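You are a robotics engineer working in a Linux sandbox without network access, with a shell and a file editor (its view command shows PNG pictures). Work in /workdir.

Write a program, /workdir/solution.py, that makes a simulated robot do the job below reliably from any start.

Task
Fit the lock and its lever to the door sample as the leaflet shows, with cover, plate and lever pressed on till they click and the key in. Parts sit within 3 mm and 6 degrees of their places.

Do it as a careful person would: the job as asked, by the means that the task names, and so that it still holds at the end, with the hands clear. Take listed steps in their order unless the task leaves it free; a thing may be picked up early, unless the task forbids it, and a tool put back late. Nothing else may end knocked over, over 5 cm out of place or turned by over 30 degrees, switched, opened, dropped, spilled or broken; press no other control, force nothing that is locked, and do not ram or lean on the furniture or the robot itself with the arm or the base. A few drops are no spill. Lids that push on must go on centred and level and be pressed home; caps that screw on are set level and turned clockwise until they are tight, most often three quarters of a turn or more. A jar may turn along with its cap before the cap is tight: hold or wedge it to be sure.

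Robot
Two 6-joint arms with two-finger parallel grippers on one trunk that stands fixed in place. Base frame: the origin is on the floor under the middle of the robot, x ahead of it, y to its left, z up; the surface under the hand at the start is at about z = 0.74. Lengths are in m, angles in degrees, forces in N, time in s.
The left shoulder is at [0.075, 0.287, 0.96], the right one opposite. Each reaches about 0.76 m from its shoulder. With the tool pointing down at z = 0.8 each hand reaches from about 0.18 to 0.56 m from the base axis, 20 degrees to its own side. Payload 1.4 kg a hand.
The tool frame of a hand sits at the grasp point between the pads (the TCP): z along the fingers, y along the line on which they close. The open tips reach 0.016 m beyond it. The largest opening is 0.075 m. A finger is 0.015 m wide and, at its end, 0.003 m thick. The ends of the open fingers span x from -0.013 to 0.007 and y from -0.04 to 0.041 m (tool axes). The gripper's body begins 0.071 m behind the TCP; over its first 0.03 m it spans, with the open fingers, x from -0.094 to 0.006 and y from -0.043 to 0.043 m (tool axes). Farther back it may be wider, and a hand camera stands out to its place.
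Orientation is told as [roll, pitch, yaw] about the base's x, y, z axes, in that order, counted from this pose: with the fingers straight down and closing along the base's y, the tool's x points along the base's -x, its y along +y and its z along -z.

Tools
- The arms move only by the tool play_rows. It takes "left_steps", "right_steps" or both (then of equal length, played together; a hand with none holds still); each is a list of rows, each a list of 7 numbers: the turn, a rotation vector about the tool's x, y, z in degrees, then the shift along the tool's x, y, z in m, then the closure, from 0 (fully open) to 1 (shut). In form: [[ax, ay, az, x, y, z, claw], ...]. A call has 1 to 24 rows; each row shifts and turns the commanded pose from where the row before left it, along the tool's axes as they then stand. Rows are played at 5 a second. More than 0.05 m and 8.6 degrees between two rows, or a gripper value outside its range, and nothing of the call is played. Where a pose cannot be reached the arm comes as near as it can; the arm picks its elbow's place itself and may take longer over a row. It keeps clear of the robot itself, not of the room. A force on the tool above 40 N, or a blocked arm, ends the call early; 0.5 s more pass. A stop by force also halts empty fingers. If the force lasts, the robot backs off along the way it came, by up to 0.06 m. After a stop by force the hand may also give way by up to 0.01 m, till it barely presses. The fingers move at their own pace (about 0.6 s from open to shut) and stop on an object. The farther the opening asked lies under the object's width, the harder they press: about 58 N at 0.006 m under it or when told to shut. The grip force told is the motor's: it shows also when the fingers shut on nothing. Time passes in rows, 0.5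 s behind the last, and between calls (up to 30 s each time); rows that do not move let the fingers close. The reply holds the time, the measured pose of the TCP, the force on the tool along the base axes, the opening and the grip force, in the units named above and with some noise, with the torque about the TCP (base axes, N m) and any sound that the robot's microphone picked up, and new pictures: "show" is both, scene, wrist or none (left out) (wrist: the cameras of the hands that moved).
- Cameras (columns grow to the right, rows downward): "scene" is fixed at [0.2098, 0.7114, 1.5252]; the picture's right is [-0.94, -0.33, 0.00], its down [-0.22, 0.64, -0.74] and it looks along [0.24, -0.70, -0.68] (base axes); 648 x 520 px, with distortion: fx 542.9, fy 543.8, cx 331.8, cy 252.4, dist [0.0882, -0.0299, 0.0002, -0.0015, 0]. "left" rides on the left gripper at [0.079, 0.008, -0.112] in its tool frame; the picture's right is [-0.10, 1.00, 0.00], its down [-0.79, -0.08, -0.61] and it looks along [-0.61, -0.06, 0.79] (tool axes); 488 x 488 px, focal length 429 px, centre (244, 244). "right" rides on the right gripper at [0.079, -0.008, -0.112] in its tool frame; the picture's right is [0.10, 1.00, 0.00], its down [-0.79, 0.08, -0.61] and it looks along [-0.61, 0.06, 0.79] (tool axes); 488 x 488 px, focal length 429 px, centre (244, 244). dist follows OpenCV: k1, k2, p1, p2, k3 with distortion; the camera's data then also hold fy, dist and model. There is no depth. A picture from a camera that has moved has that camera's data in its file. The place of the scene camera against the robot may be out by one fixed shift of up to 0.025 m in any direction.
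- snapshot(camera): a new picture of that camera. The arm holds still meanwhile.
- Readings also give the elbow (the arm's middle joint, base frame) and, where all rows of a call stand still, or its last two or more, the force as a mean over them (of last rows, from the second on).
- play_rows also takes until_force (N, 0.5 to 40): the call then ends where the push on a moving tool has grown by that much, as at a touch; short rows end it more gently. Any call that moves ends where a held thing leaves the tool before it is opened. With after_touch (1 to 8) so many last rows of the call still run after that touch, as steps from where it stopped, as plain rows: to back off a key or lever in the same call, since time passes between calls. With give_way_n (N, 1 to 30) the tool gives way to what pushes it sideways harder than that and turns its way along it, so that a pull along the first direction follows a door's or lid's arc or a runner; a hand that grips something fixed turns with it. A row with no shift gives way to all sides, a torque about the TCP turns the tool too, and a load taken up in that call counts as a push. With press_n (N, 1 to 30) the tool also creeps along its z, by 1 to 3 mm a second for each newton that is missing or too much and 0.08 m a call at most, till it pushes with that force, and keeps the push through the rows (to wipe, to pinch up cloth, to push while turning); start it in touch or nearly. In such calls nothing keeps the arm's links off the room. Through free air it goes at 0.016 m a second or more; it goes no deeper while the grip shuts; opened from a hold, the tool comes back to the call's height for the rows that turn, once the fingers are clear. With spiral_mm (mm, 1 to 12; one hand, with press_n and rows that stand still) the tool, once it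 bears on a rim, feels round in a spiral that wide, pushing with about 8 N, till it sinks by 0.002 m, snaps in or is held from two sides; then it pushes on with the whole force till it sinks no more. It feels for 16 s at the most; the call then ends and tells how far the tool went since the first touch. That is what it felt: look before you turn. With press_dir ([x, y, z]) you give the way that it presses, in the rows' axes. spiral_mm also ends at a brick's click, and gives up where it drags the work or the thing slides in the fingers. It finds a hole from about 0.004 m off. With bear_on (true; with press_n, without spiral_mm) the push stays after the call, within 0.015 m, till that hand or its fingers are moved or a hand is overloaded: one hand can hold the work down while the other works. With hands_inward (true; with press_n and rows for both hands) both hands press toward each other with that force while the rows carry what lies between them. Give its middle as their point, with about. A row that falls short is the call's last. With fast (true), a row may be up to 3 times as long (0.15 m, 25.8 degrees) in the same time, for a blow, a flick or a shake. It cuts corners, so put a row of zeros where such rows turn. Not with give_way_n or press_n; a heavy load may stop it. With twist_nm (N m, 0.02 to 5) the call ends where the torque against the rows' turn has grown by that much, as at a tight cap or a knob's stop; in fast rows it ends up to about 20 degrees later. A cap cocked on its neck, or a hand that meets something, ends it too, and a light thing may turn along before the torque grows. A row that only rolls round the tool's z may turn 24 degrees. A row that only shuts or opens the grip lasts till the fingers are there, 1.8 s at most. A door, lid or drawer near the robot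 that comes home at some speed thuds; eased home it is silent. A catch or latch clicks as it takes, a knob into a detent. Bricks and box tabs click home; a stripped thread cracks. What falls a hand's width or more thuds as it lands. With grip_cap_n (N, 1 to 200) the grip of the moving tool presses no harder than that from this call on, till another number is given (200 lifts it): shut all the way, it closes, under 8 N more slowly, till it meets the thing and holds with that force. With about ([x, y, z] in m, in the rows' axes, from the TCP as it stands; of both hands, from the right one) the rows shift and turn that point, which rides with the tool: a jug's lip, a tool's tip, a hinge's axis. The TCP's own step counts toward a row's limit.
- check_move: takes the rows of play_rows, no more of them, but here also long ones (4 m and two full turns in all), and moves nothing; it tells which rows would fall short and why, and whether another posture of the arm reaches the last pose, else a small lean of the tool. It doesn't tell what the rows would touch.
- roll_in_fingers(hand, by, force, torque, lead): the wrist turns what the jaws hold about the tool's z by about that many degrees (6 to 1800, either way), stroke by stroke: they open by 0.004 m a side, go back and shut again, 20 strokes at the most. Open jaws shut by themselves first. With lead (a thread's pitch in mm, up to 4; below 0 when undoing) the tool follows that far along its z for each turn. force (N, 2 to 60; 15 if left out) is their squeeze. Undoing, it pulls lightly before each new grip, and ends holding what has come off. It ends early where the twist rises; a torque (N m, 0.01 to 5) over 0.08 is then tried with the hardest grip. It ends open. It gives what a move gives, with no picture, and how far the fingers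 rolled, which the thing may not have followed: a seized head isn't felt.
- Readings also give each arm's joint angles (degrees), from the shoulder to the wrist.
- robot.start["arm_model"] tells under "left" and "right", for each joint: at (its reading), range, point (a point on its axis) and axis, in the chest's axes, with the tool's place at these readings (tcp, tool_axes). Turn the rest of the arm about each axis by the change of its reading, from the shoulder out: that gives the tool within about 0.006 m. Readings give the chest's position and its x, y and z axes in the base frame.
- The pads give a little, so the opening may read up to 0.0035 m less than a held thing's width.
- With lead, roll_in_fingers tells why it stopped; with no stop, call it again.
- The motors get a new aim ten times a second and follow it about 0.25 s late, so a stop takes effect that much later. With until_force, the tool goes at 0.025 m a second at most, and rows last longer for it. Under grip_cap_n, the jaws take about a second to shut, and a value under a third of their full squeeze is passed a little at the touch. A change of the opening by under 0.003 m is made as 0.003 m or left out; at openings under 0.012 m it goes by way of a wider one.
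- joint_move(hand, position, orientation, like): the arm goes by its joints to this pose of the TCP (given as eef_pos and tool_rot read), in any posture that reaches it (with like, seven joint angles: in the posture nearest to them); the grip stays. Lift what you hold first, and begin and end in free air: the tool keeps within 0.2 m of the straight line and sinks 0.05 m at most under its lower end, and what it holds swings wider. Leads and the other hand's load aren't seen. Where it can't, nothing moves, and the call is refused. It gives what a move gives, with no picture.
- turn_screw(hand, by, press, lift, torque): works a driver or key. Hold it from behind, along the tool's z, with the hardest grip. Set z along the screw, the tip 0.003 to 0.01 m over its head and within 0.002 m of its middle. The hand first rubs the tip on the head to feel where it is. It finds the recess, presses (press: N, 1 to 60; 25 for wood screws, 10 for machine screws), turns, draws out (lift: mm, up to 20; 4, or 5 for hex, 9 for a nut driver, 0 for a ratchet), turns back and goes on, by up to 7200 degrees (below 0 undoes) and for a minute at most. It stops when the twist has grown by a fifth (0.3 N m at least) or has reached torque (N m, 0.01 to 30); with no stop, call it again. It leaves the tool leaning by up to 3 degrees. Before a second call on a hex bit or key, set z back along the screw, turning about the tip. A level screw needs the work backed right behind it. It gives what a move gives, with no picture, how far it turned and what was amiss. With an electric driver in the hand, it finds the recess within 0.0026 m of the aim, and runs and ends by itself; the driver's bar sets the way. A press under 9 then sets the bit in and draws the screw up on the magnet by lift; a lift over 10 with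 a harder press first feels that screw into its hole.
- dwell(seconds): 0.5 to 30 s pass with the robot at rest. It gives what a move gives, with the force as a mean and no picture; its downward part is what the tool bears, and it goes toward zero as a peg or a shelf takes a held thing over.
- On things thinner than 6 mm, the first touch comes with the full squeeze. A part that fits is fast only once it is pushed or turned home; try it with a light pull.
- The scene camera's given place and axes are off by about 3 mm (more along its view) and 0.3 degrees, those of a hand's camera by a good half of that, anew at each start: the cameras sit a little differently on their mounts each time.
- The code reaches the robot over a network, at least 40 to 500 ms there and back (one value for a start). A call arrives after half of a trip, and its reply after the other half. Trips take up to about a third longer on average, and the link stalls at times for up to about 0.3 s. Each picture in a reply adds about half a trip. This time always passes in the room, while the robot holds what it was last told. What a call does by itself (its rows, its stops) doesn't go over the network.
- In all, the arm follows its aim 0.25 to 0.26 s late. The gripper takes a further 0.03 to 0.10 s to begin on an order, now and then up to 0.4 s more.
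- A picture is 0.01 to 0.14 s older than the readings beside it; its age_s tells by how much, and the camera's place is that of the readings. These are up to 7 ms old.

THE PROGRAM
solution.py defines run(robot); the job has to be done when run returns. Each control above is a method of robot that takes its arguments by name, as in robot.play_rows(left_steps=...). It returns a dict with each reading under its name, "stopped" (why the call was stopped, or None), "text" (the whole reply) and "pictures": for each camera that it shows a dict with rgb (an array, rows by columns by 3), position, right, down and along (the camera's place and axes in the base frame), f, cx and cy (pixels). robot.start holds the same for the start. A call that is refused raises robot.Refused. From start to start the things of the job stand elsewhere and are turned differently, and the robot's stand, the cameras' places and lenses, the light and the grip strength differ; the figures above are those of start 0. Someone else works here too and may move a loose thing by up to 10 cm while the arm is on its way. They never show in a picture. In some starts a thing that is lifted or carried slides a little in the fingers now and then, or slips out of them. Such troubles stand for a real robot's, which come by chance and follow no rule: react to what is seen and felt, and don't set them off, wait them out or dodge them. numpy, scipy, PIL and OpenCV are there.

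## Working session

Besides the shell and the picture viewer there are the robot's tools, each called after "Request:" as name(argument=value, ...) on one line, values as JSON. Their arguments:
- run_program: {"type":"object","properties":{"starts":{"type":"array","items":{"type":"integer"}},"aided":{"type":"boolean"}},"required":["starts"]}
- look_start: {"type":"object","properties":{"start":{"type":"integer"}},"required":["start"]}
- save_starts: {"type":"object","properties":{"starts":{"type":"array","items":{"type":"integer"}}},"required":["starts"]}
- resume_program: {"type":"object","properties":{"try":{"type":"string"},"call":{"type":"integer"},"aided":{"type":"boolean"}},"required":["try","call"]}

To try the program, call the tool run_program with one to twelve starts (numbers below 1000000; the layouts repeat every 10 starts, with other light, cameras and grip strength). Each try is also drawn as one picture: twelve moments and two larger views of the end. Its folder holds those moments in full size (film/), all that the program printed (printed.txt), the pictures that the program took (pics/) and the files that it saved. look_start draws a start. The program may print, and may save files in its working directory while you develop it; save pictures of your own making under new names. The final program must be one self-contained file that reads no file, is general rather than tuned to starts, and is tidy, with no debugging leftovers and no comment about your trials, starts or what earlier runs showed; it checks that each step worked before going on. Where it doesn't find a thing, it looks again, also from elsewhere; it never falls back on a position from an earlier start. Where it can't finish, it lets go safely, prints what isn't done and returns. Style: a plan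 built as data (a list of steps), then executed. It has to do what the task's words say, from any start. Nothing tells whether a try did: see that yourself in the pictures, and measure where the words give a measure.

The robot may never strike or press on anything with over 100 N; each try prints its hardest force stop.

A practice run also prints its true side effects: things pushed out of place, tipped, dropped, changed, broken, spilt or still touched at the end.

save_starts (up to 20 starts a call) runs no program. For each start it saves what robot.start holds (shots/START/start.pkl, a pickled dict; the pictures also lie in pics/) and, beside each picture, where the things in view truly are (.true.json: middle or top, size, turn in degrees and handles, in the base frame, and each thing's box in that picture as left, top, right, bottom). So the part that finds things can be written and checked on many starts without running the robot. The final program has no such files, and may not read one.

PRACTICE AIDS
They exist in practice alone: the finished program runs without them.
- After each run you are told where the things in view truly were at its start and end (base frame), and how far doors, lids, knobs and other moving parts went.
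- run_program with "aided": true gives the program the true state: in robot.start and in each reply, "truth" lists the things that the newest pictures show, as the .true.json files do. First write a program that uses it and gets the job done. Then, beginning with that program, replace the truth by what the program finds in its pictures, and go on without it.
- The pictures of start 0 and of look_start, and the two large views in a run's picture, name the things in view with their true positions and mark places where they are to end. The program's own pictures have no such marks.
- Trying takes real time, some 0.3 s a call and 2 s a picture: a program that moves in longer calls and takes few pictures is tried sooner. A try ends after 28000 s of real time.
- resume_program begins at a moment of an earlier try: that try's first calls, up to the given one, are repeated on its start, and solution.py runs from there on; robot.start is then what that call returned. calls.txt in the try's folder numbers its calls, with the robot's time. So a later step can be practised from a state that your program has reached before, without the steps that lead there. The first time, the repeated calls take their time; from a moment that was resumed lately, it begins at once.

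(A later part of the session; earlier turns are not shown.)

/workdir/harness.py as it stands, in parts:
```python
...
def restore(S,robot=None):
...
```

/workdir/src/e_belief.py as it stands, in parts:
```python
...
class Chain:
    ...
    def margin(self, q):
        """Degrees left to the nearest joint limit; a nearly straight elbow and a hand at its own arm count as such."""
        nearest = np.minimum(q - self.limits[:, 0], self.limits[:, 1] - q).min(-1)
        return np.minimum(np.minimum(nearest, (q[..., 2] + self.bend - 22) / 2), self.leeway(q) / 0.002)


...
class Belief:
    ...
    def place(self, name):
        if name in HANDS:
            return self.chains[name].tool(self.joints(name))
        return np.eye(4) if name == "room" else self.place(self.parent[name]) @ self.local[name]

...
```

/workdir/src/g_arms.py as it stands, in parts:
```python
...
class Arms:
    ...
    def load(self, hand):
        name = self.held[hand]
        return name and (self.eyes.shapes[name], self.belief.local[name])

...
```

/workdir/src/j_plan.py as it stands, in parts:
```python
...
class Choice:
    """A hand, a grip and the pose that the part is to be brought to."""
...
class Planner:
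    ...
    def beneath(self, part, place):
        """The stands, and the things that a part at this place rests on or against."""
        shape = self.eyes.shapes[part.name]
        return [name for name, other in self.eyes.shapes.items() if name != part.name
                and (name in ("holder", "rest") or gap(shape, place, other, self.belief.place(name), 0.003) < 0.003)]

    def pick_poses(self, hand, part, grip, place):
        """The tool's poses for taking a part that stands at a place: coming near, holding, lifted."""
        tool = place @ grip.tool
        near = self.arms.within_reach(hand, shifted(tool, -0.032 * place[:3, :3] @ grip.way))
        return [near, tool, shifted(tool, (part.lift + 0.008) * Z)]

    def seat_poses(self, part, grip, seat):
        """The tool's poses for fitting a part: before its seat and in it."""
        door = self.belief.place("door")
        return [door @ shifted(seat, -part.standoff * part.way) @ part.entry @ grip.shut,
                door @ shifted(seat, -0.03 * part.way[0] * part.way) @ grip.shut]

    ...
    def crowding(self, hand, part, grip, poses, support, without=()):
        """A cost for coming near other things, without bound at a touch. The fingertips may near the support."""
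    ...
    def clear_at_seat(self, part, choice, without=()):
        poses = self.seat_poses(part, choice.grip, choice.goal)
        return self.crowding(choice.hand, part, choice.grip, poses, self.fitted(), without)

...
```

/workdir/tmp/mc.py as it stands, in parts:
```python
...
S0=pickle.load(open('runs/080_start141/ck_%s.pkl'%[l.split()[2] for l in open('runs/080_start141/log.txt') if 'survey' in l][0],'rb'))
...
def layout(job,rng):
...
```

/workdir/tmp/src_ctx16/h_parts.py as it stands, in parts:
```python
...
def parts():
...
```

```bash
cd /workdir; cat src/h_parts.py; cat > tmp/mcf.py <<'EOF'
import sys
exec(open('/workdir/tmp/mc.py').read().split("if __name__")[0])
for seed in (119,120,128):
    job=restore(cp.deepcopy(S0));P=layout(job,np.random.default_rng(seed))
    PL=job.planner;part=job.parts['lock'];B=job.belief;place=B.place('lock');A=job.arms
    print(seed,np.degrees(B.errors['left'][:6]).round(1),len(part.grips))
    others=['cylinder','plate','cover']
    for hand in HANDS:
        rows=[]
        for g in part.grips:
            mp=A.margin(hand,np.array(PL.pick_poses(hand,part,g,place))).min();ms=A.margin(hand,np.array(PL.seat_poses(part,g,part.seat))).min()
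            if ms>-3:
                cp_=PL.crowding(hand,part,g,PL.pick_poses(hand,part,g,place),PL.beneath(part,place),others);cs=PL.clear_at_seat(part,Choice(0,hand,g,part.seat),others)
                rows.append((round(mp),round(ms),round(cp_,1),round(cs,1)))
        print(hand,rows)
EOF
OMP_NUM_THREADS=1 python tmp/mcf.py | sed 's/np.float64//g'
```

```text
# ---------------------------------------------------------------- the parts, their seats and their grips

class Grip:
    """A way to hold a part: the tool's pose in the part's frame, before the fingers shut and after.

    The fingers come along `way`, opened by `slack` more than the width. To get hold of a thin
    part, their tips first have to `touch` what it lies on.
    """

    def __init__(self, tool, width, slack, cost, way, tolerance=(1.3, 1.3, 1.2), shut=None, touch=False):
        self.tool, self.shut = tool, tool if shut is None else shut
        self.width, self.opening = width * MM, (width + slack) * MM
        self.cost, self.way, self.tolerance, self.touch = cost, way, np.array(tolerance) * MM, touch

    def moved(self, move):
        """The like grip at another place of the part."""
        grip = copy(self)
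        grip.tool, grip.shut, grip.way = move @ self.tool, move @ self.shut, move[:3, :3] @ self.way
        return grip


def grips_from_above(point, width, azimuths, cost=0.0, slack=14):
    """Grips with level closing that bring the fingertips' lowest corner down to a point."""
    found = []
    for azimuth in azimuths:
        for lean in range(-15, 60, 5):
            axes = downward(azimuth, lean)
            corner = min(((7, 0, 16), (-5, 0, 15)), key=lambda tip: (axes @ tip)[2])
            place = np.add(point, turn(Z, azimuth) @ X * -2 * np.sign(lean + 5)) - axes @ corner
            found.append(Grip(pose(place * MM, axes), width, slack, cost + 0.12 * abs(lean - 5), -Z))
    return found


def lock_grips():
    """Grips from the front: one pad under the forend, the other over it with its tip on the case."""
    found = []
    for dip in range(14, 23, 2):
        along, _, up = turn(Y, dip).T
        for y in (-30, -17, -4):
            lower, upper = np.array([-55, y, -9.8]), np.array([-52, y, 9.8])
            tip = lower + along * (13.5 + (upper - lower) @ along)
            width = max((upper - lower) @ up, (7 - tip[2]) / up[2] - 0.5)
            for swing in range(-28, 29, 4):
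                for side in (-1, 1):
                    axes = turn(Y, dip) @ turn(Z, swing) @ np.c_[side * Y, side * Z, X]
                    tool = pose((tip + up * width / 2 - axes @ (1, 0, 15.5)) * MM, axes)
                    cost = 0.35 * (dip - 14) ** 2 + 0.1 * abs(swing) + 0.15 * (y + 30)
                    shut = about((lower + upper) / 2, turn(Y, 13.5 - dip)) @ tool
                    found.append(Grip(tool, width, 20, cost, along, (3, 2.5, 1.0), shut))
    return found


class Part:
    """How a part is taken and fitted. Lengths are given in millimetres, the seat in the door's frame.

    The part is lifted by `lift` to get free and starts `standoff` before its seat. Its `tip` may
    catch at the distances `catches`, and over the last `snap` it has to be pressed. A part with
    an `entry` pose goes in askew at first.
    """

    def __init__(self, name, seat, grips, lift, standoff, tip=(0, 0, 0), catches=(), snap=0, turns=(0,), twists=True,
                 way=-Z, weight=0.3, middle=(0, 0, 0), entry=None):
        self.name, self.grips, self.turns, self.twists = name, grips, turns, twists
        self.seat, self.way, self.weight = pose(np.array(seat) * MM), way, weight
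        self.askew, self.entry = entry is not None, np.eye(4) if entry is None else entry
        self.lift, self.standoff, self.snap = lift * MM, standoff * MM, snap * MM
        self.tip, self.middle, self.catches = np.array(tip) * MM, np.array(middle) * MM, np.array(catches) * MM


LEADING_CORNER = np.array([24.7, -112.3, 0])
LOCK_DEPTH = 76.6


def parts():
    all_round = range(0, 360, 15)
    return {part.name: part for part in [
        Part("lock", (0, 0, -19.8), lock_grips(), 30, 85, way=X, weight=4.4, middle=(-18, -30, 0),
             entry=about(LEADING_CORNER, turn(Z, 3) @ turn(Y, 3))),
        Part("cylinder", (0, -72, 13.3),
             grips_from_above((0, -3, -10.5), 17, (90, 270)) + grips_from_above((0, -8, -10.5), 33, (0, 180), 3)
             + grips_from_above((0, -1, -10.5), 17, (80, 100, 260, 280), 6),
             15, 60, (0, -6, -68), (54.7, 41.9), weight=2.3, middle=(0, -6, -34)),
        Part("spindle", (0, 0, 37), grips_from_above((0, 0, -22), 8, range(0, 360, 90)),
             32, 60, (0, 0, -92), (55, 42.2), turns=range(0, 360, 90), middle=(0, 0, -46)),
        Part("rose", (0, 0, 7.7), grips_from_above((0, 0, -6), 50, all_round, slack=20),
             18, 52, (0, 0, -7.8), (38, 10), turns=(0, 180)),
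        Part("cover", (0, 0, 9), grips_from_above((0, 0, -7), 54, all_round, slack=20),
             12, 43, (0, 0, -5), (30, 7.7), 4, turns=all_round, twists=False),
        Part("plate", (0, -80.1, 8.9), grips_from_above((0, 0, -7), 54, all_round, slack=20),
             12, 21, (0, 8.1, -8.9), (13.3,), 4,
             entry=pose(2.5 * MM * Y) @ about((0, 8.1, -8.9), turn(X, -12))),
        Part("lever", (0, 0, 9), grips_from_above((0, 0, 28), 19, (0, 180)),
             32, 35, (0, 0, 0), (28.5,), 8, weight=1.5, middle=(45, 0, 45)),
        Part("key", (0, -72, 43.3),
             grips_from_above((0, 0, -16), 24.9, (0, 180)) + grips_from_above((0, 0, -16), 5.7, (90, 270), 3),
             32, 33, (0, 0, -56), (26,)),
    ]}


ON_HOLDER = {"spindle": (spindle_shape, (-40, 75, 67), 0), "rose": (rose_shape, (30, 60, 7.7), 0),
             "lever": (lever_shape, (19.7, -60, 0), 2.2), "key": (key_shape, (-40, -60, 30), 0)}
119 [-0.6  1.9 -0.9 -0.4  0.3  0.4] 450
left [(-23, 12, inf, (7.0)), (-40, 23, inf, 3.3), (-27, 13, inf, (5.5)), (-39, 26, inf, 3.3), (-30, 12, inf, (4.6)), (-38, 29, inf, 3.3), (-33, 10, inf, (4.0)), (-37, 30, inf, (4.1)), (-35, 9, inf, (3.6)), (-34, 28, inf, (6.8)), (-37, 6, inf, (3.4)), (-31, 26, inf, inf), (-38, 3, inf, 3.3), (-27, 24, inf, inf), (-38, -1, inf, (3.4)), (-23, 21, inf, inf), (-13, 18, inf, inf), (-9, 15, inf, inf), (-5, 9, inf, inf), (-22, 10, inf, (7.0)), (-40, 21, inf, 3.3), (-25, 13, inf, (5.5)), (-40, 24, inf, 3.3), (-29, 12, inf, (4.6)), (-40, 27, inf, 3.3), (-32, 11, inf, (4.0)), (-38, 31, inf, 3.3), (-35, 9, inf, (3.6)), (-36, 30, inf, 3.3), (-37, 7, inf, (3.4)), (-33, 28, inf, (3.8)), (-38, 4, inf, 3.3), (-30, 26, inf, (8.1)), (-39, 0, inf, 3.3), (-26, 23, inf, inf), (-21, 20, inf, inf), (-12, 17, inf, inf), (-7, 13, inf, inf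), (-3, 5, inf, inf), (-19, 8, inf, (7.0)), (-40, 18, inf, 3.3), (-24, 10, inf, (5.5)), (-41, 21, inf, 3.3), (-27, 13, inf, (4.6)), (-41, 25, inf, 3.3), (-31, 11, inf, (4.0)), (-40, 28, inf, 3.3), (-34, 10, inf, (3.6)), (-38, 31, inf, 3.3), (-37, 7, inf, (3.4)), (-35, 30, inf, 3.3), (-38, 4, inf, 3.3), (-32, 28, inf, 3.3), (-40, 1, inf, 3.3), (-28, 25, inf, (4.8)), (-24, 23, inf, (10.8)), (-20, 20, inf, inf), (-10, 16, inf, inf), (-5, 10, inf, inf), (-19, 12, inf, (6.7)), (-36, 23, inf, 3.3), (-23, 13, inf, (5.3)), (-36, 26, inf, 3.3), (-26, 12, inf, (4.4)), (-35, 29, inf, 3.3), (-29, 10, inf, (3.9)), (-33, 30, inf, (4.2)), (-31, 8, inf, (3.6)), (-30, 28, inf, (7.1)), (-33, 6, inf, 3.3), (-27, 26, inf, inf), (-34, 3, inf, 3.3), (-23, 24, inf, inf), (-34, -1, inf, (3.4)), (-13, 21, (9.9), inf), (-9, 18, inf, inf), (-5, 15, inf, inf), (0, 9, inf, inf), (-11, 10, inf, (6.7)), (-36, 21, inf, 3.3), (-21, 13, inf, (5.3)), (-36, 24, inf, 3.3), (-25, 12, inf, (4.4)), (-36, 27, inf, 3.3), (-28, 11, inf, (3.9)), (-34, 31, inf, 3.3), (-31, 9, inf, (3.6)), (-32, 30, inf, 3.3), (-33, 7, inf, 3.3), (-29, 28, inf, (3.8)), (-34, 4, inf, 3.3), (-25, 26, inf, (7.9)), (-35, 0, inf, 3.3), (-21, 23, inf, inf), (-12, 21, inf, inf), (-7, 17, inf, inf), (-3, 13, inf, inf), (2, 5, inf, inf), (-9, 8, inf, (6.7)), (-36, 18, inf, 3.3), (-19, 10, inf, (5.3)), (-37, 21, inf, 3.3), (-23, 13, inf, (4.4)), (-37, 25, inf, 3.3), (-27, 11, inf, (3.9)), (-36, 28, inf, 3.3), (-30, 10, inf, (3.6)), (-34, 32, inf, 3.3), (-33, 7, inf, 3.3), (-31, 30, inf, 3.3), (-34, 4, inf, 3.3), (-28, 28, inf, 3.3), (-35, 1, inf, 3.3), (-24, 25, inf, (4.7)), (-20, 23, inf, (10.6)), (-10, 20, inf, inf), (-6, 16, inf, inf), (-1, 10, inf, inf), (-9, 12, inf, (6.9)), (-32, 23, inf, 3.3), (-12, 13, inf, (5.4)), (-31, 26, inf, 3.3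), (-22, 12, inf, (4.5)), (-30, 29, inf, 3.3), (-25, 10, inf, (3.9)), (-28, 30, inf, (4.3)), (-27, 8, inf, (3.6)), (-25, 28, inf, (7.1)), (-29, 6, inf, (3.3)), (-22, 26, inf, inf), (-29, 3, inf, 3.3), (-12, 24, inf, inf), (-29, -1, inf, (3.4)), (-9, 21, (8.4), inf), (-5, 18, (8.6), inf), (0, 15, (11.2), inf), (4, 9, inf, inf), (-7, 10, inf, (6.9)), (-32, 21, inf, 3.3), (-10, 13, inf, (5.4)), (-32, 24, inf, 3.3), (-21, 12, inf, (4.5)), (-31, 27, inf, 3.3), (-24, 11, inf, (3.9)), (-30, 31, inf, 3.3), (-27, 9, inf, (3.6)), (-28, 30, inf, 3.3), (-29, 7, inf, (3.3)), (-24, 28, inf, (3.7)), (-30, 4, inf, 3.3), (-21, 26, inf, (7.8)), (-30, 0, inf, 3.3), (-11, 23, inf, inf), (-7, 21, (8.6), inf), (-3, 17, (11.2), inf), (2, 13, inf, inf), (5, 5, inf, inf), (-5, 8, inf, (6.9)), (-32, 18, inf, 3.3), (-9, 10, inf, (5.4)), (-32, 21, inf, 3.3), (-12, 13, inf, (4.5)), (-32, 25, inf, 3.3), (-23, 11, inf, (3.9)), (-31, 28, inf, 3.3), (-26, 10, inf, (3.6)), (-29, 32, inf, 3.3), (-28, 7, inf, (3.3)), (-27, 30, inf, 3.3), (-30, 4, inf, 3.3), (-23, 28, inf, 3.3), (-31, 1, inf, 3.3), (-13, 25, inf, (4.8)), (-10, 23, (9.6), (10.2)), (-6, 20, (11.2), inf), (-1, 16, inf, inf), (3, 10, inf, inf), (-5, 12, inf, (6.6)), (-27, 23, inf, 3.3), (-8, 13, inf, (5.3)), (-27, 26, inf, 3.3), (-11, 12, inf, (4.4)), (-26, 29, inf, 3.3), (-13, 10, inf, (3.8)), (-23, 30, inf, (4.4)), (-22, 8, inf, (3.5)), (-14, 28, inf, (7.0)), (-24, 6, inf, 3.3), (-11, 26, inf, inf), (-25, 3, inf, 3.3), (-8, 24, inf, inf), (-24, -1, inf, (3.4)), (-4, 21, (7.9), inf), (0, 18, (6.1), inf), (4, 15, (7.4), inf), (8, 9, (9.7), inf), (-3, 10, inf, (6.6)), (-27, 21, inf, 3.3), (-6, 13, inf, (5.3)), (-27, 24, inf, 3.3), (-9, 12, inf, (4.4)), (-27, 27, inf, 3.3), (-12, 11, inf, (3.8)), (-25, 31, inf, 3.3), (-22, 9, inf, (3.5)), (-23, 30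, inf, 3.3), (-24, 7, inf, 3.3), (-13, 28, inf, (3.7)), (-25, 4, inf, 3.3), (-10, 26, inf, (7.6)), (-25, 0, inf, 3.3), (-7, 23, (11.4), inf), (-3, 21, (6.5), inf), (1, 17, (7.4), inf), (6, 13, (9.7), inf), (10, 5, inf, inf), (-1, 8, inf, (6.6)), (-27, 18, inf, 3.3), (-5, 10, inf, (5.3)), (-28, 21, inf, 3.3), (-8, 13, inf, (4.4)), (-28, 25, inf, 3.3), (-11, 11, inf, (3.8)), (-27, 28, inf, 3.3), (-13, 10, inf, (3.5)), (-25, 32, inf, 3.3), (-23, 7, inf, 3.3), (-15, 30, inf, 3.3), (-25, 4, inf, 3.3), (-12, 28, inf, 3.3), (-26, 1, inf, 3.3), (-9, 25, inf, (4.9)), (-5, 23, (8.9), (10.0)), (-1, 20, (7.4), inf), (3, 16, (9.7), inf), (6, 10, inf, inf), (-1, 12, inf, (6.3)), (-14, 23, inf, 3.3), (-4, 13, inf, (5.1)), (-14, 26, inf, 3.3), (-7, 12, inf, (4.3)), (-13, 29, inf, 3.3), (-9, 10, (9.1), (3.7)), (-12, 30, inf, (4.3)), (-11, 8, inf, (3.4)), (-10, 28, inf, (6.9)), (-12, 6, inf, 3.3), (-7, 26, inf, inf), (-12, 3, inf, 3.3), (-4, 24, inf, inf), (-12, -1, inf, 3.3), (0, 21, (11.6), inf), (4, 18, (6.6), inf), (7, 15, (5.5), inf), (13, 9, (6.8), inf), (1, 10, inf, (6.3)), (-14, 21, inf, 3.3), (-2, 13, inf, (5.1)), (-15, 24, inf, 3.3), (-5, 12, inf, (4.3)), (-14, 27, inf, 3.3), (-8, 11, (9.1), (3.7)), (-13, 31, inf, 3.3), (-10, 9, inf, (3.4)), (-11, 30, inf, 3.3), (-12, 7, inf, 3.3), (-9, 28, inf, (3.7)), (-13, 4, inf, 3.3), (-6, 26, inf, (7.5)), (-13, 0, inf, 3.3), (-2, 23, (10.4), inf), (2, 21, (6.2), inf), (6, 18, (5.5), inf), (9, 13, (6.8), inf), (15, 5, (9.1), inf), (3, 8, inf, (6.3)), (-14, 18, inf, 3.3), (-1, 10, inf, (5.1)), (-15, 21, inf, 3.3), (-4, 13, inf, (4.3)), (-15, 25, inf, 3.3), (-7, 11, inf, (3.7)), (-14, 28, inf, 3.3), (-9, 10, inf, (3.4)), (-13, 32, inf, 3.3), (-11, 7, inf, 3.3), (-10, 30, inf, 3.3), (-13, 4, inf, 3.3), (-8, 28, inf, 3.3), (-13, 1, inf, 3.3), (-4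, 25, inf, (5.0)), (-1, 23, (8.2), (9.8)), (3, 20, (5.5), inf), (6, 17, (6.8), inf), (11, 10, (9.1), inf)]
right [(-1089, 16, inf, (7.0)), (-882, 19, inf, (5.5)), (-378, 0, inf, 3.3), (-710, 23, inf, (4.6)), (-250, 6, inf, 3.3), (-595, 27, inf, (4.0)), (-121, 9, inf, (4.3)), (-469, 30, inf, (3.6)), (-12, 7, inf, (6.8)), (-380, 24, inf, (3.4)), (-5, 2, inf, inf), (-303, 18, inf, 3.3), (3, -2, inf, inf), (-233, 13, inf, (3.4)), (-169, 9, inf, (4.3)), (-110, 4, inf, (5.0)), (-56, 0, inf, (6.9)), (-1177, 16, inf, (7.0)), (-1007, 18, inf, (5.5)), (-451, -2, inf, 3.3), (-786, 22, inf, (4.6)), (-293, 4, inf, 3.3), (-645, 26, inf, (4.0)), (-202, 8, inf, (3.7)), (-537, 30, inf, (3.6)), (-96, 11, inf, (4.8)), (-441, 27, inf, (3.4)), (-6, 5, inf, (6.4)), (-360, 21, inf, 3.3), (0, 1, inf, (8.1)), (-288, 16, inf, 3.3), (4, -3, inf, inf), (-223, 11, inf, (3.7)), (-162, 7, inf, (4.3)), (-106, 3, inf, (5.6)), (-55, -1, inf, (7.2)), (-1345, 15, inf, (7.0)), (-1053, 18, inf, (5.5)), (-863, 21, inf, (4.6)), (-359, 2, inf, 3.3), (-715, 25, inf, (4.0)), (-246, 6, inf, (3.4)), (-601, 28, inf, (3.6)), (-150, 10, inf, (4.0)), (-503, 30, inf, (3.4)), (-82, 8, inf, (4.8)), (-420, 24, inf, 3.3), (-4, 4, inf, (5.7)), (-346, 19, inf, 3.3), (3, 0, inf, (5.7)), (-278, 14, inf, (3.5)), (-216, 10, inf, (4.1)), (-158, 5, inf, (4.8)), (-105, 2, inf, (5.8)), (-56, -2, inf, (6.8)), (-1087, 16, inf, (6.7)), (-945, 19, inf, (5.3)), (-390, 0, inf, 3.3), (-730, 23, inf, (4.4)), (-263, 6, inf, 3.3), (-610, 27, inf, (3.9)), (-135, 9, inf, (4.4)), (-484, 30, inf, (3.6)), (-52, 7, inf, (7.1)), (-391, 24, inf, 3.3), (-8, 2, (9.7), inf), (-309, 18, inf, 3.3), (-2, -2, (8.2), inf), (-237, 13, inf, (3.4)), (-171, 9, inf, (4.2)), (-110, 4, inf, (5.1)), (-55, 0, inf, (7.1)), (-1173, 16, inf, (6.7)), (-1009, 18, inf, (5.3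)), (-461, -2, inf, 3.3), (-805, 22, inf, (4.4)), (-309, 4, inf, 3.3), (-664, 26, inf, (3.9)), (-223, 8, inf, (3.8)), (-574, 29, inf, (3.6)), (-106, 11, inf, (4.9)), (-452, 27, inf, 3.3), (-9, 5, inf, (6.5)), (-368, 21, inf, 3.3), (-3, 1, (8.2), (7.9)), (-293, 16, inf, 3.3), (4, -3, inf, inf), (-225, 11, inf, (3.6)), (-163, 7, inf, (4.4)), (-105, 3, inf, (5.7)), (-53, -1, inf, (7.5)), (-1337, 15, inf, (6.7)), (-1059, 18, inf, (5.3)), (-882, 21, inf, (4.4)), (-376, 1, inf, 3.3), (-735, 25, inf, (3.9)), (-259, 6, inf, (3.5)), (-615, 28, inf, (3.6)), (-162, 10, inf, (4.1)), (-515, 30, inf, 3.3), (-89, 9, inf, (4.9)), (-428, 24, inf, 3.3), (-5, 4, (8.2), (5.8)), (-351, 19, inf, 3.3), (0, 0, (9.9), (5.8)), (-281, 14, inf, (3.5)), (-216, 10, inf, (4.2)), (-157, 5, inf, (4.9)), (-103, 2, inf, (6.0)), (-53, -2, inf, (7.0)), (-1087, 16, inf, (6.9)), (-967, 19, inf, (5.4)), (-400, 0, inf, 3.3), (-747, 23, inf, (4.5)), (-275, 5, inf, 3.3), (-624, 27, inf, (3.9)), (-149, 9, inf, (4.4)), (-499, 30, inf, (3.6)), (-63, 7, inf, (7.1)), (-402, 24, inf, (3.3)), (-11, 2, (6.1), inf), (-318, 18, inf, 3.3), (-5, -2, (6.1), inf), (-243, 13, inf, (3.4)), (-175, 9, inf, (4.1)), (-112, 4, inf, (5.2)), (-55, 0, inf, (7.4)), (-1171, 15, inf, (6.9)), (-1016, 18, inf, (5.4)), (-471, -2, inf, 3.3), (-822, 22, inf, (4.5)), (-324, 3, (7.3), 3.3), (-682, 26, inf, (3.9)), (-237, 8, inf, (3.8)), (-589, 29, inf, (3.6)), (-118, 11, inf, (5.0)), (-464, 27, inf, (3.3)), (-12, 5, inf, (6.7)), (-377, 21, inf, 3.3), (-6, 1, (6.1), (7.8)), (-299, 16, inf, 3.3), (-2, -3, (7.1), inf), (-229, 11, inf, (3.7)), (-165, 7, inf, (4.5)), (-106, 3, inf, (5.9)), (-52, -1, inf, (7.7)), (-1328, 15, inf, (6.9)), (-1068, 18, inf, (5.4)), (-947, 21, inf, (4.5)), (-391, 1, inf, 3.3), (-753, 25, inf, (3.9)), (-271, 6, inf, (3.5)),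 (-632, 28, inf, (3.6)), (-188, 10, inf, (4.1)), (-528, 30, inf, (3.3)), (-99, 9, inf, (5.1)), (-438, 24, inf, 3.3), (-7, 4, (8.0), (6.0)), (-358, 19, inf, 3.3), (-2, 0, (7.1), (6.0)), (-285, 14, inf, (3.6)), (-219, 10, inf, (4.2)), (-159, 5, inf, (5.0)), (-103, 2, inf, (6.1)), (-52, -2, inf, (7.2)), (-1087, 16, inf, (6.6)), (-977, 19, inf, (5.3)), (-410, 0, inf, 3.3), (-762, 23, inf, (4.4)), (-286, 5, inf, (3.4)), (-636, 27, inf, (3.8)), (-164, 9, inf, (4.5)), (-514, 30, inf, (3.5)), (-75, 7, inf, (7.0)), (-415, 24, inf, 3.3), (-13, 2, (4.7), inf), (-328, 19, inf, 3.3), (-8, -2, (4.6), inf), (-251, 13, inf, (3.4)), (-188, 9, inf, (4.0)), (-116, 4, inf, (5.3)), (-58, 0, inf, (7.6)), (-1170, 15, inf, (6.6)), (-1023, 18, inf, (5.3)), (-479, -2, inf, 3.3), (-837, 22, inf, (4.4)), (-338, 3, (5.5), 3.3), (-699, 25, inf, (3.8)), (-249, 8, inf, (3.9)), (-603, 29, inf, (3.5)), (-131, 11, inf, (5.1)), (-478, 27, inf, 3.3), (-56, 5, inf, (6.9)), (-388, 22, inf, 3.3), (-8, 1, (4.6), (8.0)), (-308, 16, inf, 3.3), (-4, -3, (5.2), inf), (-235, 11, inf, (3.7)), (-169, 7, inf, (4.6)), (-109, 3, inf, (6.1)), (-54, -1, inf, (8.0)), (-1321, 15, inf, (6.6)), (-1076, 18, inf, (5.3)), (-966, 21, inf, (4.4)), (-405, 1, inf, 3.3), (-771, 24, inf, (3.8)), (-284, 6, inf, (3.6)), (-648, 28, inf, (3.5)), (-217, 10, inf, (4.2)), (-568, 30, inf, 3.3), (-109, 9, inf, (5.2)), (-449, 24, inf, 3.3), (-9, 4, inf, (6.2)), (-366, 19, inf, 3.3), (-5, 0, (5.2), (6.1)), (-292, 14, inf, (3.6)), (-224, 10, inf, (4.3)), (-162, 5, inf, (5.1)), (-105, 2, inf, (6.3)), (-53, -2, inf, (7.4)), (-1089, 16, inf, (6.3)), (-985, 19, inf, (5.1)), (-419, 0, inf, 3.3), (-777, 23, inf, (4.3)), (-295, 5, inf, (3.4)), (-648, 27, inf, (3.7)), (-214, 9, inf, (4.6)), (-530, 30, inf, (3.4)), (-88, 8, inf, (7.1)), (-429, 24, inf, 3.3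), (-15, 2, (3.8), inf), (-340, 19, (8.1), 3.3), (-10, -2, (3.8), inf), (-260, 13, inf, 3.3), (-201, 9, inf, (4.0)), (-122, 4, inf, (5.5)), (-62, 0, inf, (7.9)), (-1171, 15, inf, (6.3)), (-1029, 18, inf, (5.1)), (-488, -2, inf, 3.3), (-851, 22, inf, (4.3)), (-352, 3, inf, 3.3), (-715, 25, inf, (3.7)), (-260, 8, inf, (4.0)), (-615, 29, inf, (3.4)), (-144, 11, inf, (5.2)), (-492, 27, inf, 3.3), (-67, 5, inf, (7.1)), (-400, 22, inf, 3.3), (-11, 1, (3.8), (8.3)), (-317, 16, inf, 3.3), (-6, -3, (4.1), inf), (-243, 11, inf, (3.8)), (-176, 7, inf, (4.7)), (-114, 3, inf, (6.3)), (-57, -1, inf, (8.3)), (-1320, 15, inf, (6.3)), (-1085, 18, inf, (5.1)), (-978, 21, inf, (4.3)), (-418, 1, inf, 3.3), (-787, 24, inf, (3.7)), (-299, 6, inf, (3.6)), (-664, 28, inf, (3.4)), (-231, 10, inf, (4.3)), (-585, 30, inf, 3.3), (-121, 9, inf, (5.3)), (-462, 25, inf, 3.3), (-54, 4, inf, (6.3)), (-377, 19, inf, 3.3), (-7, 0, (4.1), (6.3)), (-300, 14, inf, (3.7)), (-230, 10, inf, (4.4)), (-166, 5, inf, (5.2)), (-108, 2, inf, (6.5)), (-56, -2, inf, (7.7))]
< truncated lines 107-109 >
...-1415, 22, inf, (7.1)), (-1214, 25, inf, inf), (-740, 2, inf, inf), (-1095, 25, inf, inf), (-668, 2, inf, inf), (-1014, 19, inf, inf), (-799, 14, inf, inf), (-673, 8, inf, inf), (-519, 3, inf, inf), (-394, -3, inf, inf), (-1814, 13, inf, (6.3)), (-1757, 16, inf, (5.1)), (-1537, 18, inf, (4.3)), (-1458, 21, inf, (6.0)), (-1386, 24, inf, inf), (-784, 0, inf, inf), (-1162, 28, inf, inf), (-705, 4, inf, inf), (-1055, 22, inf, inf), (-525, 0, inf, inf), (-873, 17, inf, inf), (-727, 12, inf, inf), (-628, 6, inf, inf), (-460, 1, inf, inf)]
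128 [ 0.2 -1.7 -0.9  1.   2.7 -0.5] 450
left [(13, -1, inf, (9.2)), (4, 10, inf, inf), (16, 2, inf, inf), (4, 14, inf, inf), (20, 4, inf, inf), (6, 18, inf, inf), (23, 7, inf, inf), (1, 22, inf, inf), (17, 5, inf, inf), (-4, 26, inf, inf), (11, 2, inf, inf), (-7, 31, inf, inf), (5, -2, inf, inf), (-10, 29, inf, inf), (-18, 26, inf, inf), (-21, 23, inf, (6.7)), (-22, 21, inf, (3.4)), (-23, 19, inf, (3.6)), (-23, 13, inf, (4.0)), (-23, 3, inf, (4.6)), (-6, 8, inf, inf), (15, -1, inf, inf), (5, 11, inf, inf), (19, 2, inf, inf), (7, 15, inf, inf), (22, 4, inf, inf), (4, 19, inf, inf), (20, 5, inf, inf), (-1, 24, inf, inf), (14, 2, inf, inf), (-5, 29, inf, inf), (8, -2, inf, inf), (-8, 30, inf, inf), (-11, 26, inf, inf), (-19, 23, inf, (8.2)), (-20, 21, inf, (3.4)), (-22, 19, inf, (3.6)), (-22, 17, inf, (4.0)), (-22, 8, inf, (4.6)), (-9, 6, inf, inf), (4, 9, inf, inf), (18, 0, inf, inf), (5, 13, inf, inf), (21, 2, inf, inf), (6, 17, inf, inf), (23, 5, inf, inf), (2, 21, inf, inf), (17, 3, inf, inf), (-2, 26, inf, inf), (11, -1, inf, inf), (-6, 30, inf, inf), (-9, 27, inf, inf), (-11, 24, inf, (10.8)), (-18, 21, inf, (3.8)), (-20, 19, inf, (3.6)), (-21, 18, inf, (4.0)), (-21, 13, inf, (4.6)), (-20, 2, inf, (5.5)), (14, -1, inf, (9.6)), (-5, 10, inf, inf), (17, 2, inf, inf), (4, 14, (15.4), inf), (21, 4, inf, inf), (7, 18, (13.9), inf), (25, 7, inf, inf), (4, 22, (12.3), inf), (22, 5, inf, inf), (1, 26, (10.9), inf), (16, 1, inf, inf), (-3, 31, (9.7), inf), (10, -3, inf, inf), (-6, 29, (8.2), inf), (-9, 26, (9.9), inf), (-11, 23, inf, (6.9)), (-18, 21, inf, 3.3), (-19, 19, inf, (3.6)), (-20, 13, inf, (3.9)), (-19, 3, inf, (4.4)), (-8, 8, inf, inf), (16, -1, inf, inf), (4, 11, (15.4), inf), (20, 2, inf, inf), (5, 15, (13.9), inf), (23, 5, inf, inf), (8, 19, (12.3), inf), (25, 5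, inf, inf), (4, 24, (10.9), inf), (19, 2, inf, inf), (-1, 29, (9.7), inf), (13, -2, inf, inf), (-4, 30, (8.2), inf), (-7, 26, (9.9), inf), (-9, 23, inf, (8.2)), (-11, 21, inf, (3.4)), (-18, 19, inf, (3.6)), (-18, 17, inf, (3.9)), (-18, 8, inf, (4.4)), (-12, 6, inf, inf), (-3, 9, (15.4), inf), (19, 0, inf, inf), (4, 13, (13.9), inf), (22, 2, inf, inf), (7, 17, (12.3), inf), (26, 5, inf, inf), (5, 21, (10.9), inf), (22, 3, inf, inf), (2, 26, (9.7), inf), (16, -1, inf, inf), (-2, 30, (8.2), inf), (-5, 27, (9.9), inf), (-7, 24, inf, (11.1)), (-9, 21, inf, (3.8)), (-10, 19, inf, (3.6)), (-17, 18, inf, (3.9)), (-17, 13, inf, (4.4)), (-17, 2, inf, (5.3)), (15, -1, inf, (10.0)), (-7, 10, (11.9), inf), (18, 2, inf, inf), (4, 14, (10.2), inf), (22, 4, inf, inf), (5, 18, (8.7), inf), (26, 7, inf, inf), (9, 22, (6.8), inf), (27, 5, inf, inf), (6, 26, (6.4), inf), (21, 1, (11.2), inf), (1, 31, (6.1), inf), (15, -3, (8.6), inf), (-2, 29, (6.1), inf), (-5, 26, (7.1), inf), (-7, 23, (8.6), (6.8)), (-8, 21, (11.2), (3.3)), (-9, 19, inf, (3.6)), (-9, 13, inf, (3.9)), (-9, 3, inf, (4.5)), (-10, 8, (11.9), inf), (18, 0, inf, inf), (-3, 11, (10.2), inf), (21, 2, inf, inf), (4, 15, (8.7), inf), (24, 5, inf, inf), (7, 19, (6.8), inf), (28, 5, inf, inf), (7, 24, (6.4), inf), (24, 2, (11.2), inf), (4, 29, (6.1), inf), (18, -2, (8.6), inf), (0, 30, (6.1), inf), (-3, 26, (7.1), inf), (-5, 23, (8.6), (8.5)), (-7, 21, (11.2), (3.4)), (-8, 19, inf, (3.6)), (-8, 17, inf, (3.9)), (-8, 8, inf, (4.5)), (-14, 6, (11.9), inf), (-6, 9, (10.2), inf), (20, 0, inf, inf), (4, 13, (8.7), inf), (23, 2, inf, inf), (5, 17, (6.8), inf), (27, 5, inf, inf), (9, 21, (6.4), inf), (27, 3, (11.2), inf), (5, 26, (6.1), inf), (21, -1, (8.6), inf), (3, 30, (6.1), inf), (-1, 27, (7.1), inf), (-3, 24, (8.6), (11.7)), (-5, 21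, (11.2), (3.8)), (-6, 19, inf, (3.6)), (-7, 18, inf, (3.9)), (-7, 13, inf, (4.5)), (-7, 2, inf, (5.4)), (17, -1, inf, (10.5)), (-9, 10, (6.5), inf), (20, 2, inf, inf), (-2, 14, (5.9), inf), (23, 4, inf, inf), (4, 18, (5.5), inf), (27, 7, inf, inf), (7, 22, (5.1), inf), (31, 5, (9.7), inf), (9, 26, (4.9), inf), (25, 1, (7.4), inf), (6, 31, (4.7), inf), (20, -3, (6.1), inf), (2, 29, (4.6), inf), (-1, 26, (5.2), inf), (-3, 23, (6.1), (6.9)), (-5, 21, (7.4), 3.3), (-5, 19, (9.7), (3.5)), (-6, 13, inf, (3.8)), (-6, 3, inf, (4.4)), (-12, 8, (6.5), inf), (19, 0, inf, inf), (-5, 11, (5.9), inf), (22, 2, inf, inf), (4, 15, (5.5), inf), (26, 5, inf, inf), (6, 19, (5.1), inf), (29, 5, (9.7), inf), (9, 24, (4.9), inf), (28, 2, (7.4), inf), (7, 29, (4.7), inf), (23, -2, (6.1), inf), (4, 30, (4.6), inf), (1, 26, (5.2), inf), (-1, 23, (6.1), (8.8)), (-3, 21, (7.4), (3.4)), (-4, 19, (9.7), (3.5)), (-5, 17, inf, (3.8)), (-5, 8, inf, (4.4)), (-16, 6, (6.5), inf), (-7, 9, (5.9), inf), (21, 0, inf, inf), (-1, 13, (5.5), inf), (25, 2, inf, inf), (4, 17, (5.1), inf), (28, 5, (9.7), inf), (8, 21, (4.9), inf), (31, 3, (7.4), inf), (10, 26, (4.7), inf), (26, -1, (6.1), inf), (5, 30, (4.6), inf), (4, 27, (5.2), inf), (1, 24, (6.1), (12.3)), (-1, 21, (7.4), (3.8)), (-3, 19, (9.7), (3.5)), (-4, 18, inf, (3.8)), (-4, 13, inf, (4.4)), (-4, 2, inf, (5.3)), (18, -1, inf, (10.9)), (-10, 10, (5.0), inf), (21, 2, inf, inf), (-4, 14, (4.6), inf), (24, 4, inf, inf), (4, 18, (4.3), inf), (28, 7, (9.1), inf), (6, 22, (4.1), inf), (32, 5, (6.8), inf), (9, 26, (3.9), inf), (30, 1, (5.5), inf), (9, 31, (3.8), inf), (25, -3, (4.7), inf), (4, 29, (3.8), inf), (4, 26, (4.1), inf), (1, 23, (4.7), (7.1)), (-1, 21, (5.5), 3.3), (-2, 19, (6.8), (3.4)), (-2, 13, (9.1), (3.7)), (-2, 3, inf, (4.3)), (-14, 8, (5.0), inf),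 (20, 0, inf, inf), (-6, 11, (4.6), inf), (23, 2, inf, inf), (0, 15, (4.3), inf), (27, 5, (9.1), inf), (4, 19, (4.1), inf), (31, 5, (6.8), inf), (8, 24, (3.9), inf), (33, 2, (5.5), inf), (11, 29, (3.8), inf), (27, -2, (4.7), inf), (7, 30, (3.8), inf), (5, 26, (4.1), inf), (3, 23, (4.7), (9.1)), (1, 21, (5.5), (3.4)), (0, 19, (6.8), (3.4)), (-1, 17, (9.1), (3.7)), (-1, 8, inf, (4.3)), (-17, 6, (5.0), inf), (-9, 9, (4.6), inf), (23, 0, inf, inf), (-3, 13, (4.3), inf), (26, 2, (9.1), inf), (4, 17, (4.1), inf), (30, 5, (6.8), inf), (6, 21, (3.9), inf), (34, 3, (5.5), inf), (9, 26, (3.8), inf), (30, -1, (4.7), inf), (10, 30, (3.8), inf), (5, 27, (4.1), inf), (5, 24, (4.7), inf), (3, 21, (5.5), (3.8)), (1, 19, (6.8), (3.4)), (0, 18, (9.1), (3.7)), (-1, 13, inf, (4.3)), (-1, 2, inf, (5.1))]
right [(-2241, 10, inf, (7.0)), (-2192, 12, inf, (5.5)), (-2137, 15, inf, (4.6)), (-1924, 18, inf, (7.1)), (-1838, 21, inf, inf), (-1316, -3, inf, inf), (-1764, 25, inf, inf), (-1134, 2, inf, inf), (-1526, 22, inf, inf), (-1055, 0, inf, inf), (-1406, 17, inf, inf), (-1168, 12, inf, inf), (-1007, 6, inf, inf), (-799, 1, inf, inf), (-2317, 9, inf, (7.0)), (-2241, 12, inf, (5.5)), (-2187, 15, inf, (4.6)), (-2126, 17, inf, (6.0)), (-1897, 20, inf, inf), (-1810, 24, inf, inf), (-1204, 0, inf, inf), (-1688, 26, inf, inf), (-1093, 4, inf, inf), (-1448, 20, inf, inf), (-989, -3, inf, inf), (-1246, 15, inf, inf), (-1050, 9, inf, inf), (-871, 4, inf, inf), (-721, -1, inf, inf), (-2518, 9, inf, (7.0)), (-2322, 11, inf, (5.5)), (-2236, 14, inf, (4.6)), (-2175, 17, inf, (5.3)), (-2103, 20, inf, inf), (-1856, 23, inf, inf), (-1389, -1, inf, inf), (-1767, 27, inf, inf), (-1140, 3, inf, inf), (-1521, 23, inf, inf), (-1036, 1, inf, inf), (-1376, 17, inf, inf), (-1126, 12, inf, inf), (-975, 7, inf, inf), (-792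, 2, inf, inf), (-2228, 10, inf, (6.7)), (-2177, 12, inf, (5.3)), (-2120, 15, inf, (4.4)), (-1894, 18, inf, (7.1)), (-1819, 21, inf, inf), (-1220, -3, inf, inf), (-1741, 25, inf, inf), (-1115, 2, inf, inf), (-1493, 22, inf, inf), (-1035, 0, inf, inf), (-1389, 17, inf, inf), (-1151, 12, inf, inf), (-1006, 6, inf, inf), (-805, 1, inf, inf), (-2295, 9, inf, (6.7)), (-2227, 12, inf, (5.3)), (-2170, 15, inf, (4.4)), (-2103, 17, inf, (6.0)), (-1865, 20, inf, inf), (-1789, 24, inf, inf), (-1173, 0, inf, inf), (-1578, 26, inf, inf), (-1074, 4, inf, inf), (-1431, 20, inf, inf), (-874, -3, inf, inf), (-1229, 15, inf, inf), (-1046, 9, inf, inf), (-877, 4, inf, inf), (-731, -1, inf, inf), (-2504, 9, inf, (6.7)), (-2298, 11, inf, (5.3)), (-2220, 14, inf, (4.4)), (-2157, 17, inf, (5.3)), (-1957, 20, inf, inf), (-1835, 23, inf, inf), (-1341, -1, inf, inf), (-1746, 27, inf, inf), (-1113, 3, inf, inf), (-1493, 23, inf, inf), (-1019, 1, inf, inf), (-1366, 17, inf, inf), (-1123, 12, inf, inf), (-981, 7, inf, inf), (-802, 2, inf, inf), (-2215, 10, inf, (6.9)), (-2163, 12, inf, (5.4)), (-2094, 15, inf, (4.5)), (-1869, 18, inf, (7.0)), (-1801, 21, inf, inf), (-1192, -3, inf, inf), (-1683, 25, inf, inf), (-1098, 2, (6.7), inf), (-1467, 23, inf, inf), (-1017, 0, inf, inf), (-1375, 17, inf, inf), (-1136, 12, inf, inf), (-1004, 6, inf, inf), (-809, 1, inf, inf), (-2275, 9, inf, (6.9)), (-2212, 12, inf, (5.4)), (-2155, 14, inf, (4.5)), (-1959, 17, inf, (6.0)), (-1847, 20, inf, inf), (-1770, 24, inf, inf), (-1144, 0, inf, inf), (-1549, 26, inf, inf), (-1057, 4, inf, inf), (-1417, 20, inf, inf), (-850, -2, inf, inf), (-1214, 15, inf, inf), (-1043, 9, inf, inf), (-881, 4, inf, inf), (-738, -1, inf, inf), (-2490, 9, inf, (6.9)), (-2275, 11, inf, (5.4)), (-2204, 14, inf, (4.5)), (-2139, 17, inf, (5.2)),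 (-1926, 19, inf, inf), (-1816, 23, (11.2), inf), (-1223, -1, inf, inf), (-1726, 27, inf, inf), (-1096, 3, inf, inf), (-1469, 23, inf, inf), (-1003, 1, inf, inf), (-1357, 17, inf, inf), (-1119, 13, inf, inf), (-985, 7, inf, inf), (-810, 2, inf, inf), (-2203, 10, inf, (6.6)), (-2149, 12, inf, (5.3)), (-1954, 15, inf, (4.4)), (-1853, 18, inf, (7.1)), (-1784, 21, inf, inf), (-1167, -3, inf, inf), (-1583, 24, inf, inf), (-1082, 2, inf, inf), (-1452, 23, inf, inf), (-996, 0, inf, inf), (-1361, 17, inf, inf), (-1123, 12, inf, inf), (-1002, 6, inf, inf), (-811, 1, inf, inf), (-2254, 9, inf, (6.6)), (-2199, 12, inf, (5.3)), (-2139, 14, inf, (4.4)), (-1932, 17, inf, (5.9)), (-1830, 20, inf, inf), (-1753, 24, inf, inf), (-1122, 0, inf, inf), (-1523, 26, inf, inf), (-1042, 4, inf, inf), (-1405, 20, inf, inf), (-830, -2, inf, inf), (-1201, 15, inf, inf), (-1041, 9, (9.2), inf), (-883, 4, inf, inf), (-744, -1, inf, inf), (-2475, 9, inf, (6.6)), (-2252, 11, inf, (5.3)), (-2189, 14, inf, (4.4)), (-2123, 17, inf, (5.2)), (-1898, 19, inf, inf), (-1799, 23, inf, inf), (-1196, -2, inf, inf), (-1645, 26, inf, inf), (-1081, 3, (4.6), inf), (-1448, 23, inf, inf), (-985, 1, inf, inf), (-1349, 17, inf, inf), (-1115, 13, inf, inf), (-988, 7, inf, inf), (-816, 2, inf, inf), (-2191, 10, inf, (6.3)), (-2136, 12, inf, (5.1)), (-1930, 15, inf, (4.3)), (-1838, 18, inf, (7.2)), (-1769, 21, inf, inf), (-1143, -3, inf, inf), (-1558, 24, inf, inf), (-1068, 2, inf, inf), (-1438, 23, (4.7), inf), (-881, 0, inf, inf), (-1347, 17, inf, inf), (-1111, 12, inf, inf), (-1000, 6, inf, inf), (-812, 1, inf, inf), (-2241, 9, inf, (6.3)), (-2185, 12, inf, (5.1)), (-2125, 14, inf, (4.3)), (-1907, 17, inf, (6.0)), (-1815, 20, (6.8), inf), (-1737, 24, inf, inf), (-1107, 0, inf, inf), (-1500, 26, inf, inf), (-1028, 4, inf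, inf), (-1394, 20, inf, inf), (-812, -2, inf, inf), (-1190, 15, inf, inf), (-1039, 9, (5.6), inf), (-885, 4, inf, inf), (-748, -1, inf, inf), (-2441, 9, inf, (6.3)), (-2235, 11, inf, (5.1)), (-2174, 14, inf, (4.3)), (-2106, 16, inf, (5.2)), (-1872, 19, inf, inf), (-1784, 23, inf, inf), (-1172, -2, inf, inf), (-1586, 26, inf, inf), (-1068, 2, inf, inf), (-1437, 23, (4.4), inf), (-885, 1, inf, inf), (-1341, 17, inf, inf), (-1111, 13, inf, inf), (-990, 7, inf, inf), (-821, 2, inf, inf)]
```

```bash
cd /workdir; python - <<'EOF'
import json,glob
for s in range(10):
    fs=sorted(glob.glob('shots/%d/pics/*scene*.true.json'%s))
    if not fs: print(s,'none');continue
    t=json.load(open(fs[0]))
    t=t if isinstance(t,list) else t.get('things',t)
    out=[]
    for x in t:
        p=x.get('middle') or x.get('top') or x.get('position')
        out.append('%s %s %s'%(x['name'].split()[-1],[round(v*1000) for v in p[:2]],round(x.get('turn',x.get('turn_deg',0)) or 0)))
    print(s,'; '.join(out))
EOF
```

```text
Traceback (most recent call last):
  File "<stdin>", line 10, in <module>
TypeError: 'NoneType' object is not subscriptable
```

```bash
cd /workdir; ls shots | head -30 | tr '\n' ' '; f=$(ls shots/*/pics/*scene*.true.json | head -1); head -c 700 $f
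```

```text
0 1 10 11 12 13 14 15 16 17 18 19 2 3 4 5 6 7 8 9 {"time_s": 0.0, "things": [{"name": "mortise lock", "centre": [0.563, 0.301, 0.771], "size": [0.235, 0.091, 0.02], "yaw": -96.0, "tilt": 0, "foot_top_z": [0.761, 0.781], "box": [143, 334, 258, 459]}, {"name": "lock cylinder", "centre": [0.272, -0.304, 0.774], "size": [0.033, 0.017, 0.068], "yaw": 177.0, "tilt": 0, "foot_top_z": [0.74, 0.808], "box": [439, 188, 459, 217]}, {"name": "square spindle", "centre": [0.561, -0.26, 0.791], "size": [0.008, 0.008, 0.092], "yaw": -92.0, "tilt": 0, "foot_top_z": [0.745, 0.837], "box": [320, 166, 324, 192]}, {"name": "handle rose", "centre": [0.631, -0.277, 0.769], "size": [0.05, 0.05, 0.018], "yaw": -92.0, "tilt": 0, "foot_top_z": [0.76, 0.778], "box": [
```

```bash
cd /workdir; python - <<'EOF'
import json,glob
for s in range(20):
    t=json.load(open(sorted(glob.glob('shots/%d/pics/*scene*.true.json'%s))[0]))['things']
    print(s,'; '.join('%s %d,%d %d'%(x['name'].split()[-1][:4],x['centre'][0]*1000,x['centre'][1]*1000,x['yaw']) for x in t if x['name'].split()[-1] in('lock','cylinder','cover','plate','holder','sample')))
EOF
```

```text
0 lock 563,301 -96; cyli 272,-304 177; cove 426,176 -34; plat 380,15 170; hold 599,-336 -92
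1 lock 623,281 -62; cyli 251,-301 -180; cove 338,-6 15; plat 376,243 157; hold 498,-419 -65
2 lock 456,195 -84; cyli 672,-510 144; cove 571,201 -119; plat 354,-73 92; hold 440,-440 -72
3 lock 610,215 -94; cyli 596,-238 -128; cove 458,278 146; plat 344,-101 -118; hold 479,-356 -88
4 lock 532,235 -80; cyli 661,-349 -145; cove 400,372 -54; plat 396,229 -138; hold 425,-383 -100
5 lock 653,222 -105; cyli 393,-405 8; cove 465,170 -71; plat 365,90 -72; hold 561,-433 -69
6 lock 589,288 -108; cyli 559,-255 136; cove 390,169 -144; plat 293,-12 -53; hold 361,-419 -62
7 lock 597,229 -115; cyli 347,-343 -41; cove 411,-81 86; plat 449,173 -23; hold 496,-380 -93
8 lock 615,307 -64; cyli 403,-2 -40; cove 470,435 52; plat 403,68 -110; hold 435,-296 -98
9 lock 617,296 -73; cyli 466,-273 47; cove 346,144 -120; plat 362,5 -51; hold 455,-419 -94
10 lock 563,301 -96; cyli 272,-304 177; cove 426,176 -34; plat 380,15 170; hold 599,-336 -92
11 lock 623,281 -62; cyli 251,-301 -180; cove 338,-6 15; plat 376,243 157; hold 498,-419 -65
12 lock 456,195 -84; cyli 672,-510 144; cove 571,201 -119; plat 354,-73 92; hold 440,-440 -72
13 lock 610,215 -94; cyli 596,-238 -128; cove 458,278 146; plat 344,-101 -118; hold 479,-356 -88
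14 lock 532,235 -80; cyli 661,-349 -145; cove 400,372 -54; plat 396,229 -138; hold 425,-383 -100
15 lock 653,222 -105; cyli 393,-405 8; cove 465,170 -71; plat 365,90 -72; hold 561,-433 -69
16 lock 589,288 -108; cyli 559,-255 136; cove 390,169 -144; plat 293,-12 -53; hold 361,-419 -62
17 lock 597,229 -115; cyli 347,-343 -41; cove 411,-81 86; plat 449,173 -23; hold 496,-380 -93
18 lock 615,307 -64; cyli 403,-1 -40; cove 469,435 52; plat 403,69 -110; hold 435,-296 -98
19 lock 617,296 -73; cyli 466,-273 47; cove 346,144 -120; plat 362,5 -51; hold 455,-419 -94
```

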